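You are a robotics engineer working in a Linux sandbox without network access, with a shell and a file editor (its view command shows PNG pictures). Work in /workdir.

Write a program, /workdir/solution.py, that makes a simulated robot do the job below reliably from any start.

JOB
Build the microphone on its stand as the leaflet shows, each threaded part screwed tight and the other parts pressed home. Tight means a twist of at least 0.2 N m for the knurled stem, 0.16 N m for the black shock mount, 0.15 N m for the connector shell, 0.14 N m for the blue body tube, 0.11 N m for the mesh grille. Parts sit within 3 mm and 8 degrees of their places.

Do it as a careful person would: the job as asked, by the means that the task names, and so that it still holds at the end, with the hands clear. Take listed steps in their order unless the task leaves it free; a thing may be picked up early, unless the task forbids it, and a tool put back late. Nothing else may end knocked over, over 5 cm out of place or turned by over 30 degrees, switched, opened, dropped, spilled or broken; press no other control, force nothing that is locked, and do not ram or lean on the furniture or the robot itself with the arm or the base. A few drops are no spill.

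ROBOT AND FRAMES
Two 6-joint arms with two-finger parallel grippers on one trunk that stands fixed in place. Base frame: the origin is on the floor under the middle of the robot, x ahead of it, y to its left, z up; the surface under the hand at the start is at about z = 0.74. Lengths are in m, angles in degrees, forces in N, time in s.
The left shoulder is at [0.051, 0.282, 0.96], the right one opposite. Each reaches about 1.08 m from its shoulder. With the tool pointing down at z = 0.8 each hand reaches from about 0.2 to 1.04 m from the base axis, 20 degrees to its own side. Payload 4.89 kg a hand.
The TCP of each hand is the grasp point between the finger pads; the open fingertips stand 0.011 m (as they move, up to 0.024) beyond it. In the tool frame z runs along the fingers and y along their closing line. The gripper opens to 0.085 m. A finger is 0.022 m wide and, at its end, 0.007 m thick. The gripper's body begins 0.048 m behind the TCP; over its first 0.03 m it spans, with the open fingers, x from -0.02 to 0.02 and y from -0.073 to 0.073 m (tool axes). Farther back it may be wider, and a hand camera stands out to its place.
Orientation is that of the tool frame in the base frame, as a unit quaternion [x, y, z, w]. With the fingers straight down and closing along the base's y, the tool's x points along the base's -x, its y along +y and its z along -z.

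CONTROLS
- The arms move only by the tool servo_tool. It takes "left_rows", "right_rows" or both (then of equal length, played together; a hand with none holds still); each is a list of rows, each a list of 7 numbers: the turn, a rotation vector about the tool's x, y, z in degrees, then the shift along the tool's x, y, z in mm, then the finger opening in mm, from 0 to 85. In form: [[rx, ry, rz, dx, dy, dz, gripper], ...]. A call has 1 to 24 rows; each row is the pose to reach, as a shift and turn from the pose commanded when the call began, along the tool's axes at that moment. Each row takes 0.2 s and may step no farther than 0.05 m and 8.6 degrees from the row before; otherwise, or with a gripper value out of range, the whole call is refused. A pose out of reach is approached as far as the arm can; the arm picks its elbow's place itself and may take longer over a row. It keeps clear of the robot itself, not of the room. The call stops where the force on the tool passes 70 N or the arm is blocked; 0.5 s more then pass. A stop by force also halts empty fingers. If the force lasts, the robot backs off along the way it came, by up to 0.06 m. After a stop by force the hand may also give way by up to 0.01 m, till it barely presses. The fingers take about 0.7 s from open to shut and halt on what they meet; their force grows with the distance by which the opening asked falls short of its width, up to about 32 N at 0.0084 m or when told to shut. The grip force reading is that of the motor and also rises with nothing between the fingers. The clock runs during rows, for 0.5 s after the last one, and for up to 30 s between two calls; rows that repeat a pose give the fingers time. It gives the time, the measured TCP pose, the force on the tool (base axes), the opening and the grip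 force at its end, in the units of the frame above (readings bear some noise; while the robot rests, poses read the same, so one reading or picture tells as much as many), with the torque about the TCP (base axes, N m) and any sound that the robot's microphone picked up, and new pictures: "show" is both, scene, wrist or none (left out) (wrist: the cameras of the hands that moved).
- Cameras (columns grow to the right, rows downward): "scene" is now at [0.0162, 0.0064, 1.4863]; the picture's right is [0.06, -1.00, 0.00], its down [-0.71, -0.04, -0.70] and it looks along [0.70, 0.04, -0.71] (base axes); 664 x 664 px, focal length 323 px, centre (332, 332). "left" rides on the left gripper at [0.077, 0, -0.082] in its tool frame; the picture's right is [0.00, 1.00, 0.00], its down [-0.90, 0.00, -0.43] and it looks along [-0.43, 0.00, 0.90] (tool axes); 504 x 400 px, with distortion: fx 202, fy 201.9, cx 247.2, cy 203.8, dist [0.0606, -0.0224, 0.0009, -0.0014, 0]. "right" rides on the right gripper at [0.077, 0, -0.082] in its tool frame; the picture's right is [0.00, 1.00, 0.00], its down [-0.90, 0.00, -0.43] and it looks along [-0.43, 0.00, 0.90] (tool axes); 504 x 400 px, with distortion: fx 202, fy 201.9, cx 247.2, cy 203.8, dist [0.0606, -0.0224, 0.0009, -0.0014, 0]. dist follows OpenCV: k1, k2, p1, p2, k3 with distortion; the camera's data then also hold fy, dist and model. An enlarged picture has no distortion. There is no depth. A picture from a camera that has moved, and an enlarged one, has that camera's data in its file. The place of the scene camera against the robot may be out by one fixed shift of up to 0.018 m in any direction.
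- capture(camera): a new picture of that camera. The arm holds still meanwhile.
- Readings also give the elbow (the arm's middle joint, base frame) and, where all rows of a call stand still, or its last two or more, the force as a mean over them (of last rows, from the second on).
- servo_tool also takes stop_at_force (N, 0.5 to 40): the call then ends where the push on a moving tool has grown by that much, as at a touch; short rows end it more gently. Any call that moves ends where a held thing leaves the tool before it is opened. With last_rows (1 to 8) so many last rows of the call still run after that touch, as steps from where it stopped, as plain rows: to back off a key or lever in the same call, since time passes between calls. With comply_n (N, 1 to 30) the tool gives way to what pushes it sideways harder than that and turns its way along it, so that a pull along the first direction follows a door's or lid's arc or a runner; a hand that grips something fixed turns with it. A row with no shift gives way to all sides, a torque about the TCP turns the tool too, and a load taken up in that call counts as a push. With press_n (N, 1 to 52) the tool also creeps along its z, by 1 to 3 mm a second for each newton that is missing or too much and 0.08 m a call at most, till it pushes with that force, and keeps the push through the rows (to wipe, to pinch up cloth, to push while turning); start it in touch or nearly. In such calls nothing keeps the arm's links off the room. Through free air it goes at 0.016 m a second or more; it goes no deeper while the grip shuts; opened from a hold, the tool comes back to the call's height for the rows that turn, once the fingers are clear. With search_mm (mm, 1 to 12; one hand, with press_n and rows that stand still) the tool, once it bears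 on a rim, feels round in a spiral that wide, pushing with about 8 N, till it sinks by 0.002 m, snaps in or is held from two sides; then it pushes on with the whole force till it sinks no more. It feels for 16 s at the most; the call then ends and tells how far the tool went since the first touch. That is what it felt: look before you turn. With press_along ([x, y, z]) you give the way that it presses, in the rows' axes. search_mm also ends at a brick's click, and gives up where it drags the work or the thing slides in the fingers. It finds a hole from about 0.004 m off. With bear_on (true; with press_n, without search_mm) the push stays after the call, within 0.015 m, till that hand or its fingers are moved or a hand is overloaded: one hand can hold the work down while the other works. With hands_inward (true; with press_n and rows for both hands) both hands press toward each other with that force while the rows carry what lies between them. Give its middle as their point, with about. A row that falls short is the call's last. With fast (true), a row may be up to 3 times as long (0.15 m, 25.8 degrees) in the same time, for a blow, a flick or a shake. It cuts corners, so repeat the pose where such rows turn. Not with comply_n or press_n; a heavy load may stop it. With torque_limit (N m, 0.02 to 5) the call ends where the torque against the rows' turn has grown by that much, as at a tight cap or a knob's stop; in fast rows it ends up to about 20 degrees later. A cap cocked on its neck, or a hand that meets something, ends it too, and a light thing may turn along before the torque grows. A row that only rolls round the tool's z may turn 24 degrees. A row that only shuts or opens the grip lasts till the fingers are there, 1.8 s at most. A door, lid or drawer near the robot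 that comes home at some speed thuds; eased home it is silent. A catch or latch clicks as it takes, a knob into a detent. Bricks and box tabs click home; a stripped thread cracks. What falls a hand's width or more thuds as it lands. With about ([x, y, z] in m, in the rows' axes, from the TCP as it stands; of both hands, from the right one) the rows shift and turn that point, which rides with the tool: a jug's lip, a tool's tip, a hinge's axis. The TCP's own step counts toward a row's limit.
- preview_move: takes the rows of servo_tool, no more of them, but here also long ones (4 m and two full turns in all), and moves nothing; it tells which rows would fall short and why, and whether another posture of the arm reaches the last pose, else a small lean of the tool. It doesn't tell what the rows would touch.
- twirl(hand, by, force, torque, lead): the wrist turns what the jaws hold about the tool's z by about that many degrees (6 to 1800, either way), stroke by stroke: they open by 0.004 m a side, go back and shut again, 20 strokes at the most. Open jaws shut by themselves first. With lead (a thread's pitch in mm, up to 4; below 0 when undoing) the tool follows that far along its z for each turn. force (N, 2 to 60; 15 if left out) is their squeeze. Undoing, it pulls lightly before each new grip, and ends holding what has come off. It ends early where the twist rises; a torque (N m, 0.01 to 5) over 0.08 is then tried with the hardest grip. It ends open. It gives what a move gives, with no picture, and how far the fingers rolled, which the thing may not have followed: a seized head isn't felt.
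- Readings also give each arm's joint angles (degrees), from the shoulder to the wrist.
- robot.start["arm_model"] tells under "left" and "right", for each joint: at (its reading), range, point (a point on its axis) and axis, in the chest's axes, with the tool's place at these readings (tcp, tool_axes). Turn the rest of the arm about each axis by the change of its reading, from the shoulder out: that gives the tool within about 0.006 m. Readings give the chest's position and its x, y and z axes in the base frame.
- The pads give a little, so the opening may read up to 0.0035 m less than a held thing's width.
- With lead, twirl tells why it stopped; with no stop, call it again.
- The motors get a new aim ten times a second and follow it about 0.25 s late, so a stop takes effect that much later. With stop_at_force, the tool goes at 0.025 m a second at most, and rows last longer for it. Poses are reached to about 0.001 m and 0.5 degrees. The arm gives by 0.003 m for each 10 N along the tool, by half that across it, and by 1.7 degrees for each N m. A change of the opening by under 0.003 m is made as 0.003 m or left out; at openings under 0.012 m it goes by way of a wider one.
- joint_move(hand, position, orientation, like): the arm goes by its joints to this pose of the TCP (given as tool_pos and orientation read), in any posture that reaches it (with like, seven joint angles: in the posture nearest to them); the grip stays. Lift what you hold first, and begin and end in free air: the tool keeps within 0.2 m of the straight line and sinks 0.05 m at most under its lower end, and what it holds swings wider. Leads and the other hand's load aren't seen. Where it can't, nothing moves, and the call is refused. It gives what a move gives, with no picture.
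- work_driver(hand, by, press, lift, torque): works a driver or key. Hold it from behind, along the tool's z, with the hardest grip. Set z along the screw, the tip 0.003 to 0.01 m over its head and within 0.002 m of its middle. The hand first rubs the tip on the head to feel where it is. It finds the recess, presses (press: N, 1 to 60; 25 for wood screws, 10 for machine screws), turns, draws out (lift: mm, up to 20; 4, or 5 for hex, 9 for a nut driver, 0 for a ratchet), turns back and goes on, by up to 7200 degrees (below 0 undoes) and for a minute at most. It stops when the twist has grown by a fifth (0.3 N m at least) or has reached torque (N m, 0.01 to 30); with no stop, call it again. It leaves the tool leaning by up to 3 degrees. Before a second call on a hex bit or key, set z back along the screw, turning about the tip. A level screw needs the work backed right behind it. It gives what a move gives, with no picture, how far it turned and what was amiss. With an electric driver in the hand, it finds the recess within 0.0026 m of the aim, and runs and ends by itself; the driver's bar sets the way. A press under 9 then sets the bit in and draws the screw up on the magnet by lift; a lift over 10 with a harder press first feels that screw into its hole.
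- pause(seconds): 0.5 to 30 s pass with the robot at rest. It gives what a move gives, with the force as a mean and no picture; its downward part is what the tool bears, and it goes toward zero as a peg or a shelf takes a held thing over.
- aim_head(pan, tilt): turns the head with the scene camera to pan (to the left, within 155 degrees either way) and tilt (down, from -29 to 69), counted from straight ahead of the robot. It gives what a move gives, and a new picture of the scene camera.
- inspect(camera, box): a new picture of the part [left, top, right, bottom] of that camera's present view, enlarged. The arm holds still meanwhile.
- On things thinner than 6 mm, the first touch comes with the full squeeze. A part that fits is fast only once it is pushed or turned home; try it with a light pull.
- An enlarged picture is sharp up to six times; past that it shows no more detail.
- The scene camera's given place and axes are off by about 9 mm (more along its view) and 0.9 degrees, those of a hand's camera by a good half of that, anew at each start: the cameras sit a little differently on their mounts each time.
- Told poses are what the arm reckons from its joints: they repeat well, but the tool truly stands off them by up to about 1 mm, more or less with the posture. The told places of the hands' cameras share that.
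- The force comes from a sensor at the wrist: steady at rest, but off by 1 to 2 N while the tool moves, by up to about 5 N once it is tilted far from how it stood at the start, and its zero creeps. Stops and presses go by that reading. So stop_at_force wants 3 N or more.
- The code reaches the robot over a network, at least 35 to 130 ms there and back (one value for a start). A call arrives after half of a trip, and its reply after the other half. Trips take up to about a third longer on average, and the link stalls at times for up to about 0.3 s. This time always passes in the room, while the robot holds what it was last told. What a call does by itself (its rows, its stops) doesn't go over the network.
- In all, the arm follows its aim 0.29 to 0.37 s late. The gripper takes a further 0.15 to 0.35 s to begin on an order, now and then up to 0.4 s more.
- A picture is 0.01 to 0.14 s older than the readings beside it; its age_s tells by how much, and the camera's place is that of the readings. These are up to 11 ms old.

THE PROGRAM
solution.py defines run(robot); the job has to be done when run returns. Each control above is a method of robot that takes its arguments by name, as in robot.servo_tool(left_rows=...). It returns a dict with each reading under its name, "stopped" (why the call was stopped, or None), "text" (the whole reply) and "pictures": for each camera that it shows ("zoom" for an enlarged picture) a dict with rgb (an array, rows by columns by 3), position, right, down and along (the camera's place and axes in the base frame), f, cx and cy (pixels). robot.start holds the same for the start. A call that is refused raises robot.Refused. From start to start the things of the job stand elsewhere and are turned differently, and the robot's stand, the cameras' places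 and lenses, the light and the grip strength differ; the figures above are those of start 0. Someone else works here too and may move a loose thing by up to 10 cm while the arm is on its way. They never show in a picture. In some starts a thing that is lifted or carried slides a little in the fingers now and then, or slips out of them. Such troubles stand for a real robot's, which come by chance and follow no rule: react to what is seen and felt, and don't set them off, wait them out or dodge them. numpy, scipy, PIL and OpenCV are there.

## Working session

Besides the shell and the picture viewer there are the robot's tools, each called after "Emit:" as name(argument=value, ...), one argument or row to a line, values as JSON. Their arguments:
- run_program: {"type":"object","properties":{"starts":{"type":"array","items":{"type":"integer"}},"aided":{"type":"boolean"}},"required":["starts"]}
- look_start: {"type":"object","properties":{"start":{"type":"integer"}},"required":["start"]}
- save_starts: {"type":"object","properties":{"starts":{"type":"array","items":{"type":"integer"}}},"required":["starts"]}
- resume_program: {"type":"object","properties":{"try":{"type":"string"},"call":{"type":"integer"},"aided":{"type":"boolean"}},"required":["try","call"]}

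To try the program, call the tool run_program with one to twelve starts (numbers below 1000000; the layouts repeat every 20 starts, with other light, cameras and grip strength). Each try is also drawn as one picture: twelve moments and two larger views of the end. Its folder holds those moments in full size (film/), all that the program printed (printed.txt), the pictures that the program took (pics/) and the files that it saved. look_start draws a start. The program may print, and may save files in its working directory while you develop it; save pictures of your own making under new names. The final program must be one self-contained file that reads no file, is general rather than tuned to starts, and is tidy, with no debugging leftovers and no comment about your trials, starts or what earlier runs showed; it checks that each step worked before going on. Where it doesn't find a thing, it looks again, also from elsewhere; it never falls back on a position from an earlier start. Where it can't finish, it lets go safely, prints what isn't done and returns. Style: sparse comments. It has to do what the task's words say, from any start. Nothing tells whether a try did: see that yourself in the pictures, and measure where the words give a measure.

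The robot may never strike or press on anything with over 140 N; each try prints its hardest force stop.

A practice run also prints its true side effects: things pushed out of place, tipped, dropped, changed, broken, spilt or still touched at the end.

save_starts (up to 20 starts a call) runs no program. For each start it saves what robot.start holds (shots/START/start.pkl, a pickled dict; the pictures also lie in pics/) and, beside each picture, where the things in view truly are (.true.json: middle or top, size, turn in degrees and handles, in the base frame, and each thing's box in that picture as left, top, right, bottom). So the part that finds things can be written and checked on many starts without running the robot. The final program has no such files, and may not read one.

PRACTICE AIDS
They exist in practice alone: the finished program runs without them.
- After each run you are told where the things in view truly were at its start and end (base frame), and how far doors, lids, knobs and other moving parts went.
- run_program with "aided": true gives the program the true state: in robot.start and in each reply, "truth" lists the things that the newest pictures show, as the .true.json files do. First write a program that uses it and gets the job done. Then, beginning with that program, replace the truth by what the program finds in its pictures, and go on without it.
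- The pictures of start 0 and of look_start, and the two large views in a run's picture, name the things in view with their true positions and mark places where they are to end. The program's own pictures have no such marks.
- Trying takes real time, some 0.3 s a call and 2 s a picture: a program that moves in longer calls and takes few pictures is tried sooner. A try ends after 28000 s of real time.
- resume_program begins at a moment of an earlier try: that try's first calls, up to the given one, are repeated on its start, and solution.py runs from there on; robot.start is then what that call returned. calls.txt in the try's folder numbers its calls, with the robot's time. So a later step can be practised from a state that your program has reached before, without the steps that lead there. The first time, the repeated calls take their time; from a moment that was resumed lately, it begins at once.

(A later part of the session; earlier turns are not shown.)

```bash
cd /workdir; ls -la . src dev data
```

```text
.:
total 48
drwxr-xr-x  9 agent agent 4096 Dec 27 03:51 .
drwxr-xr-x 22 root  root  4096 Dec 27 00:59 ..
drwxr-xr-x  2 agent agent 4096 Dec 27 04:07 data
drwxr-xr-x  3 agent agent 4096 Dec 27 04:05 dev
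drwxr-xr-x  2 agent agent 4096 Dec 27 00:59 pics
drwxr-xr-x 52 agent agent 4096 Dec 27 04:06 runs
drwxr-xr-x 22 agent agent 4096 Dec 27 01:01 shots
-rw-r--r--  1 agent agent   68 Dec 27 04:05 solution.py
drwxr-xr-x  3 agent agent 4096 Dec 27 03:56 src
drwxr-xr-x  3 agent agent 4096 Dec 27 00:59 start0

data:
total 69348
drwxr-xr-x 2 agent agent     4096 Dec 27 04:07 .
drwxr-xr-x 9 agent agent     4096 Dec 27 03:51 ..
-rw-r--r-- 1 agent agent 10423024 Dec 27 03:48 100.pkl
-rw-r--r-- 1 agent agent 10275688 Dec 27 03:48 102.pkl
-rw-r--r-- 1 agent agent  9070092 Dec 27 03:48 107.pkl
-rw-r--r-- 1 agent agent  3275100 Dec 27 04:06 201.pkl
-rw-r--r-- 1 agent agent  4625221 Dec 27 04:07 203.pkl
-rw-r--r-- 1 agent agent  4457613 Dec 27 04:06 204.pkl
-rw-r--r-- 1 agent agent  3553405 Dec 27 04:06 205.pkl
-rw-r--r-- 1 agent agent  4643174 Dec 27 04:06 206.pkl
-rw-r--r-- 1 agent agent  4868327 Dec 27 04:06 208.pkl
-rw-r--r-- 1 agent agent  4092008 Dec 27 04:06 209.pkl
-rw-r--r-- 1 agent agent  4322863 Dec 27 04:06 211.pkl
-rw-r--r-- 1 agent agent  4028039 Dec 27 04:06 214.pkl
-rw-r--r-- 1 agent agent  3319199 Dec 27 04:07 217.pkl
-rw-r--r-- 1 agent agent     1129 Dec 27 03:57 eyes.pkl
-rw-r--r-- 1 agent agent     1129 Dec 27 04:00 eyes2.pkl
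-rw-r--r-- 1 agent agent     4079 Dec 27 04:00 poses.pkl
-rw-r--r-- 1 agent agent     1634 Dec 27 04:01 poses2.pkl
-rw-r--r-- 1 agent agent      608 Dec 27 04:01 scene_eyes.pkl

dev:
total 56
drwxr-xr-x 3 agent agent  4096 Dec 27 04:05 .
drwxr-xr-x 9 agent agent  4096 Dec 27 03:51 ..
drwxr-xr-x 2 agent agent  4096 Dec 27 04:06 __pycache__
-rw-r--r-- 1 agent agent  3457 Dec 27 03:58 ba.py
-rw-r--r-- 1 agent agent  3242 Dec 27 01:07 base.py
-rw-r--r-- 1 agent agent  2200 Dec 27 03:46 collect.py
-rw-r--r-- 1 agent agent  3705 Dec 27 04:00 dims.py
-rw-r--r-- 1 agent agent 10894 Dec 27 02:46 exp.py
-rw-r--r-- 1 agent agent  1010 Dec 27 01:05 mont.py
-rwxr-xr-x 1 agent agent   140 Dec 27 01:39 pr.sh
-rw-r--r-- 1 agent agent  1146 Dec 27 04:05 tiles.py
-rw-r--r-- 1 agent agent  1871 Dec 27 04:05 vt.py

src:
total 64
drwxr-xr-x 3 agent agent  4096 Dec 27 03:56 .
drwxr-xr-x 9 agent agent  4096 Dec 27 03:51 ..
drwxr-xr-x 2 agent agent  4096 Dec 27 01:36 __pycache__
-rw-r--r-- 1 agent agent  3124 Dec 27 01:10 a_geom.py
-rw-r--r-- 1 agent agent  5570 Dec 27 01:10 b_arm.py
-rw-r--r-- 1 agent agent  8659 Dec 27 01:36 c_motion.py
-rw-r--r-- 1 agent agent  5320 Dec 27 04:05 d_shapes.py
-rw-r--r-- 1 agent agent  3776 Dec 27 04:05 e_parts.py
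-rw-r--r-- 1 agent agent 13483 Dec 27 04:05 f_vision.py
```

```bash
cd /workdir; cat src/a_geom.py src/b_arm.py src/c_motion.py
```

```text
"""Builds the studio microphone on its stand, step by step as its leaflet shows."""
import cv2
import numpy as np
from scipy import ndimage
from scipy.spatial.transform import Rotation

MM = 0.001
EX, EY, EZ = np.eye(3)
DOWN = np.diag([-1.0, 1.0, -1.0])


class Trouble(Exception):
    """A step went wrong and may be tried again."""


# ---------------------------------------------------------------- geometry

def unit(v):
    v = np.asarray(v, float)
    return v / np.maximum(np.linalg.norm(v, axis=-1, keepdims=True), 1e-12)


def norm(v):
    return np.linalg.norm(v, axis=-1)


def turn(axis, degrees):
    return Rotation.from_rotvec(np.multiply.outer(np.radians(degrees), axis)).as_matrix()


def rotvec(R):
    return Rotation.from_matrix(R).as_rotvec(degrees=True)


def wrap(degrees, period=360.0):
    return (degrees + period / 2) % period - period / 2


def heading(v):
    return np.degrees(np.arctan2(v[..., 1], v[..., 0]))


def angle_between(a, b):
    return np.degrees(np.arccos(np.clip(np.sum(unit(a) * unit(b), axis=-1), -1, 1)))


def pose(p=(0, 0, 0), R=np.eye(3)):
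    p, R = np.asarray(p, float), np.asarray(R, float)
    T = np.zeros(np.broadcast_shapes(p.shape[:-1], R.shape[:-2]) + (4, 4))
    T[..., :3, :3], T[..., :3, 3], T[..., 3, 3] = R, p, 1
    return T


def pos(T):
    return T[..., :3, 3]


def rot(T):
    return T[..., :3, :3]


def axis_of(T, i=2):
    return T[..., :3, i]


def inv(T):
    Rt = np.swapaxes(rot(T), -1, -2)
    return pose(-(Rt @ pos(T)[..., None])[..., 0], Rt)


def apply(T, points):
    return points @ np.swapaxes(rot(T), -1, -2) + pos(T)[..., None, :]


def shifted(T, by):
    return pose(pos(T) + by, rot(T))


def twist(x):
    """The pose for a shift x[:3] and a rotation vector x[3:], in radians."""
    return pose(x[:3], Rotation.from_rotvec(x[3:]).as_matrix())


def swing(a, b):
    """The least rotation that takes direction a to direction b."""
    n = np.cross(a, b)
    if norm(n) < 1e-9:
        n = np.cross(a, EX if abs(unit(a)[0]) < 0.9 else EY)
    return turn(unit(n), angle_between(a, b))


def between(A, B, n):
    """n poses on the straight way from A to B, the last one being B."""
    s = np.arange(1, n + 1)[:, None] / n
    w = np.radians(rotvec(rot(A).T @ rot(B)))
    return pose(pos(A) + s * (pos(B) - pos(A)), rot(A) @ Rotation.from_rotvec(s * w).as_matrix())


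def gap(A, B):
    """Distance and angle between poses."""
    trace = np.sum(rot(A) * rot(B), axis=(-1, -2))
    return norm(pos(A) - pos(B)), np.degrees(np.arccos(np.clip((trace - 1) / 2, -1, 1)))


class Solid:
    """An obstacle: a box (three half sizes) or a cylinder along its z (radius, half height)."""

    def __init__(self, T, half):
        self.T, self.half = T, np.asarray(half, float)

    def distance(self, points):
        q = np.abs((points - pos(self.T)) @ rot(self.T))
        if len(self.half) == 2:
            q = np.stack([np.hypot(q[..., 0], q[..., 1]), q[..., 2]], axis=-1)
        q = q - self.half
        return norm(np.maximum(q, 0)) + np.minimum(q.max(axis=-1), 0)

    def at(self, T):
        return Solid(T @ self.T, self.half)
from a_geom import *
# ---------------------------------------------------------------- the robot's body

CAMERA = pose([0.077, 0, -0.082], turn(EY, -25.45) @ turn(EZ, 90))


def fingertip(opening):
    """How far the fingertips stand beyond the TCP."""
    return np.sqrt(0.057 ** 2 - (opening / 2 - 0.0058) ** 2) - 0.0327


def ball_row(a, b, radius, count):
    return [(*(np.array(a) + s * np.subtract(b, a)), radius) for s in np.linspace(0, 1, count)]


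def finger_balls(opening):
    half, tip, balls = opening / 2 / MM, fingertip(opening) / MM, []
    for side in (-1, 1):
        for x in (-7.5, 0, 7.5):
            balls += ball_row((x, side * (half + 3.7), tip - 3.7), (x, side * (half + 3.7), tip - 34), 3.7, 6)
        for x in (-3.5, 3.5):
            balls += ball_row((x, side * (half + 9), tip - 11), (x, side * (half + 9), tip - 34), 5, 4)
    return np.array(balls) * MM


def hand_balls(opening):
    half, tip, balls = opening / 2 / MM, fingertip(opening) / MM, []
    for side in (-1, 1):
        for x in (-7, 7):
            balls += ball_row((x, side * (half + 8), tip - 45), (x, side * (half + 22), tip - 51), 10, 2)
            balls += ball_row((x, side * (half + 22), tip - 51), (x, side * 61, -80), 11, 4)[1:]
        for x in (-10, 10):
            balls += ball_row((x, side * (half + 7), tip - 48), (x, side * 14, -78), 10, 4)
        balls += ball_row((0, side * 12, -68), (0, side * 22, -88), 22, 2)
    balls += ball_row((0, 0, -128), (0, 0, -190), 43, 4)
    balls += [(82, 0, -101, 26), (55, 0, -113, 14), (-42, 0, -97, 22), (-42, 0, -112, 22)]
    return np.array(balls) * MM


class Chain:
    """Kinematics of one arm with its elbow up; the right arm is the mirror image of the left."""

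    def __init__(self, model, chest):
        point, axis = np.array(model["point"]), np.array(model["axis"])
        self.mirror = np.array([1, np.sign(point[0, 1]), 1])
        self.base = (point[0] + chest) * self.mirror
        self.limits = np.delete(np.array(model["range"]), 2, axis=0)
        across = axis[1]
        flat = lambda v: norm(v - across * (v @ across))
        self.upper, self.fore = flat(point[3] - point[1]), flat(point[4] - point[3])
        self.offset = abs((point[5] - point[0]) @ across)
        self.link = abs((point[6] - point[5]) @ axis[5])
        self.tool = abs((np.array(model["tcp"]) - point[5]) @ axis[6])

    def inverse(self, T):
        """Joint angles for poses, and how far they stay from limits and singularities, in degrees."""
        x, z = axis_of(T, 0) * self.mirror, axis_of(T) * self.mirror
        w = pos(T) * self.mirror - self.tool * z - self.base
        r = np.maximum(norm(w[..., :2]), self.offset + 1e-6)
        pan = np.arctan2(w[..., 1], w[..., 0]) + np.arcsin(self.offset / r)
        e, n = self._plane(pan)
        dip = np.arctan2(-np.sum(z * e, -1), -z[..., 2])
        link = e * np.cos(dip)[..., None] - EZ * np.sin(dip)[..., None]
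        w = w - self.link * link
        out, up = np.sum(w * e, -1), w[..., 2]
        bend = (out ** 2 + up ** 2 - self.upper ** 2 - self.fore ** 2) / (2 * self.upper * self.fore)
        elbow = np.arccos(np.clip(bend, -1, 1))
        lift = np.arctan2(out, up) - np.arctan2(self.fore * np.sin(elbow), self.upper + self.fore * np.cos(elbow))
        q = np.degrees(np.stack([
            -pan, lift, elbow, lift + elbow - dip, np.arccos(np.clip(-np.sum(z * n, -1), -1, 1)),
            np.arctan2(np.sum(x * np.cross(z, link), -1), -np.sum(x * link, -1))], axis=-1))
        slack = np.minimum(q - self.limits[:, 0], self.limits[:, 1] - q).min(axis=-1)
        for room in (q[..., 2] - 12, 152 - q[..., 2], q[..., 4] - 10, 145 - q[..., 4], (r - 0.2) * 500):
            slack = np.minimum(slack, room)
        return q, slack

    @staticmethod
    def _plane(pan):
        c, s, o = np.cos(pan), np.sin(pan), np.zeros_like(pan)
        return np.stack([c, s, o], -1), np.stack([-s, c, o], -1)

    def _joints(self, q):
        a = np.radians(q)[..., None]
        e, n = self._plane(-a[..., 0, 0])
        lift, fore = a[..., 1, :], a[..., 1, :] + a[..., 2, :]
        dip = fore - a[..., 3, :]
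        elbow = self.base + self.upper * (e * np.sin(lift) + EZ * np.cos(lift))
        wrist = elbow + self.fore * (e * np.sin(fore) + EZ * np.cos(fore))
        link = e * np.cos(dip) - EZ * np.sin(dip)
        z = -(e * np.sin(dip) + EZ * np.cos(dip)) * np.sin(a[..., 4, :]) - n * np.cos(a[..., 4, :])
        x = -link * np.cos(a[..., 5, :]) + np.cross(z, link) * np.sin(a[..., 5, :])
        return n, elbow, wrist, link, z, x

    def forward(self, q):
        n, _, wrist, link, z, x = self._joints(q)
        p = wrist - self.offset * n + self.link * link + self.tool * z
        x, z = x * self.mirror, z * self.mirror
        return pose(p * self.mirror, np.stack([x, np.cross(z, x), z], axis=-1))

    def balls(self, q):
        """Centres and radii of balls that cover the arm's links."""
        n, elbow, wrist, link, z, _ = self._joints(q)
        corner = wrist - self.offset * n
        head = corner + self.link * link
        rods = [(self.base - 0.138 * n, elbow - 0.138 * n, 0.07, 7), (elbow - 0.16 * n, elbow, 0.07, 3),
                (elbow, wrist, 0.052, 11), (wrist + 0.025 * n, corner, 0.054, 5),
                (corner - 0.025 * link, head, 0.052, 4), (head - 0.025 * z, head + 0.04 * z, 0.052, 3)]
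        centres = [a + s * (b - a) for a, b, _, count in rods for s in np.linspace(0, 1, count)]
        return np.stack(centres, axis=-2) * self.mirror, np.repeat([r[2] for r in rods], [r[3] for r in rods])
from b_arm import *
# ---------------------------------------------------------------- moving the hands

SKIN = 3 * MM


class Hand:
    """One arm: its readings, the pose last commanded, and moves that keep clear of the room."""

    def __init__(self, robot, name, world):
        self.robot, self.name, self.world = robot, name, world
        self.chain = Chain(robot.start["arm_model"][name], np.array(robot.start["chest position"]))
        self.side = self.chain.mirror[1]
        self.reply = robot.start
        self.aim = self.pose
        self.opening = min(self.width, 0.085)
        self.load = np.zeros((0, 4))
        self.mount = np.eye(4)
        self.other = None

    def read(self, key):
        return np.array(self.reply[f"{self.name}_{key}"])

    @property
    def pose(self):
        return pose(self.read("tool_pos"), Rotation.from_quat(self.read("orientation")).as_matrix())

    @property
    def width(self):
        return float(self.read("width"))

    @property
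    def force(self):
        return self.read("force")

    def clearance(self, T, opening=None, load=None, ignore=()):
        """The least distance to anything for each pose; below zero where a pose can't be taken."""
        opening = self.opening if opening is None else opening
        load = self.load if load is None else load
        q, slack = self.chain.inverse(T)
        room = np.minimum(slack, 10) * 0.01
        ok = np.flatnonzero(room > 0)
        body = hand_balls(opening)
        small = np.vstack([finger_balls(opening), load])
        solids = self.world.solids(ignore)
        for balls, margin in ((body, 3 * MM), (None, 12 * MM), (small, 0)):
            if balls is None:
                centres, radii = self.chain.balls(q[ok])
            else:
                centres, radii = apply(T[ok], balls[:, :3]), balls[:, 3]
            room[ok] = np.minimum(room[ok], self._room(centres, radii + margin, solids))
            ok = ok[room[ok] > -0.01]
        return room

    def _room(self, centres, radii, solids):
        room = (centres[..., 2] - radii - self.world.ground(centres)).min(axis=-1, initial=1)
        if not len(room):
            return room
        low, high = centres.min(axis=1) - radii.max(), centres.max(axis=1) + radii.max()
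        for solid in solids:
            away = norm(np.maximum(0, np.maximum(low - pos(solid.T), pos(solid.T) - high)))
            near = np.flatnonzero(away < norm(solid.half) + 0.04)
            room[near] = np.minimum(room[near], (solid.distance(centres[near]) - radii - SKIN).min(axis=-1))
        for *centre, radius in self.other.outline():
            near = np.flatnonzero(norm(np.maximum(0, np.maximum(low - centre, centre - high))) < radius + 0.04)
            room[near] = np.minimum(room[near], (norm(centres[near] - centre) - radii - radius - 0.01).min(axis=-1))
        return np.minimum(room, 0.04)

    def outline(self):
        """Balls that cover this arm as it stands."""
        centres, radii = self.chain.balls(self.chain.inverse(self.aim)[0])
        hand = np.array([(0, 0, 0, 30), (0, 40, -5, 28), (0, -40, -5, 28), (0, 45, -60, 42), (0, -45, -60, 42),
                         (0, 0, -105, 62), (0, 0, -170, 48), (82, 0, -101, 28)]) * MM
        hand = np.vstack([hand, self.load])
        return np.column_stack([np.vstack([centres, apply(self.aim, hand[:, :3])]), np.append(radii, hand[:, 3])])

    def _arc(self, A, B):
        """Poses on the straight way in joint space."""
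        qa, qb = self.chain.inverse(A)[0], self.chain.inverse(B)[0]
        n = int(max(np.abs(qb - qa).max() / 2.5, gap(A, B)[0] / 0.01)) + 1
        path = self.chain.forward(qa + (qb - qa) * np.arange(1, n + 1)[:, None] / n)
        path[-1] = B
        return path

    @staticmethod
    def _line(A, B):
        distance, angle = gap(A, B)
        return between(A, B, int(max(distance / 0.01, angle / 2.5)) + 1)

    def _smooth(self, path):
        q = self.chain.inverse(path)[0]
        return np.abs(np.diff(q, axis=0)).max(initial=0) < 25

    def _routes(self, A, B):
        yield [self._line(A, B)]
        yield [self._arc(A, B)]
        top = max(pos(A)[2], pos(B)[2])
        backs = [[T] + [T @ pose([0, 0, -d]) for d in (0.05, 0.12)] for T in (A, B)]
        for rise in (0.0, 0.03, 0.07, 0.12, 0.2, 0.3):
            for i, j in ((0, 0), (1, 1), (2, 0), (0, 2), (2, 2)):
                a, b = backs[0][i], backs[1][j]
                a2, b2 = (shifted(T, EZ * max(0, top + rise - pos(T)[2])) for T in (a, b))
                out, back = [self._line(A, a), self._line(a, a2)], [self._line(b2, b), self._line(b, B)]
                if i == 0:
                    yield out + [self._line(a2, b2)] + back
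                yield out + [self._arc(a2, b2)] + back
        rng = np.random.default_rng(0)
        for _ in range(250):
            a, b = (shifted(T, rng.normal(0, 0.05, 3) + EZ * rng.uniform(0.02, 0.25)) for T in (A, B))
            via = pose((pos(a) + pos(b)) / 2 + rng.normal(0, 0.08, 3) + EZ * 0.08, turn(EZ, rng.uniform(-90, 90)) @ DOWN)
            yield [self._line(A, a), self._arc(a, via), self._arc(via, b), self._line(b, B)]

    def route(self, B, ignore=()):
        """Legs of a free way to B, or None."""
        A = self.aim
        ends = self.clearance(np.stack([A, B]), ignore=ignore)
        for legs in self._routes(A, B):
            path = np.concatenate(legs)
            wanted = np.full(len(path), 0.012)
            for T, room in zip((A, B), ends):
                distance, angle = gap(path, T)
                wanted = np.minimum(wanted, room - 1.5 * MM + 0.1 * (distance + angle * MM))
            if self._smooth(np.concatenate([[A], path])) and all(
                    np.all(self.clearance(path[k], ignore=ignore) >= wanted[k])
                    for k in (slice(None, None, 6), slice(None))):
                return legs
        return None

    def travel(self, T, ignore=()):
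        legs = self.route(T, ignore)
        if legs is None:
            raise Trouble(f"the {self.name} hand has no free way")
        stride = 3 if len(self.load) else 4
        path = [P for leg in legs for P in leg[::-1][::stride][::-1]]
        self.follow(path)

    def follow(self, path):
        """Plays poses in free air, cut into steps that the controller accepts."""
        steps, last = [], self.aim
        for T in path:
            distance, angle = gap(last, T)
            if distance > 1e-5 or angle > 0.01:
                steps += list(between(last, T, int(max(distance / 0.045, angle / 8.2)) + 1))
            last = T
        while steps:
            count = min(len(steps), 20)
            self.servo(steps[:count])
            steps = steps[count:]
            if self.reply["stopped"]:
                self.rest()
                self.aim = self.pose
                raise Trouble(f"the {self.name} hand {self.reply_stop}")

    def servo(self, poses, **options):
        local = inv(self.aim) @ np.array(poses)
        rows = np.column_stack([rotvec(rot(local)), pos(local) / MM, np.full(len(local), self.opening / MM)])
        self.reply = self.robot.servo_tool(**{f"{self.name}_rows": rows.tolist()}, **options)
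        self.reply_stop = self.reply["stopped"]
        self.aim = self.pose if self.reply_stop or options else poses[-1]
        return self.reply_stop

    def rest(self, seconds=0.5):
        self.reply = self.robot.pause(seconds=seconds)

    def line(self, T, step=0.02):
        self.follow(between(self.aim, T, int(gap(self.aim, T)[0] / step) + 1))

    def settle(self, T):
        """Goes straight to a pose in free air, and takes out the drift between command and reading."""
        self.line(T, 0.01)
        self.rest()
        error = pos(self.pose) - pos(T)
        self.aim = pose(pos(T) + error * (0.5 if norm(error) < MM else 1), rot(self.pose))
        self.servo([T])

    def touch(self, way, step=0.3 * MM, force=3.0):
        """Shifts by a vector until the tool touches something, and tells whether it did."""
        start, left = self.aim, norm(way)
        while left > 1e-6:
            part = min(left, 24 * step)
            goal = shifted(self.aim, unit(way) * part)
            if self.servo(between(self.aim, goal, int(np.ceil(part / step - 1e-6))), stop_at_force=force):
                if "commanded pose now lies on the row" in self.reply_stop:
                    self.aim = shifted(start, unit(way) * ((pos(self.pose) - pos(start)) @ unit(way)))
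                return True
            self.aim, left = goal, left - part
        return False

    def grip(self, opening):
        self.opening = float(np.clip(opening, 0, 0.085))
        self.servo([self.aim])
```

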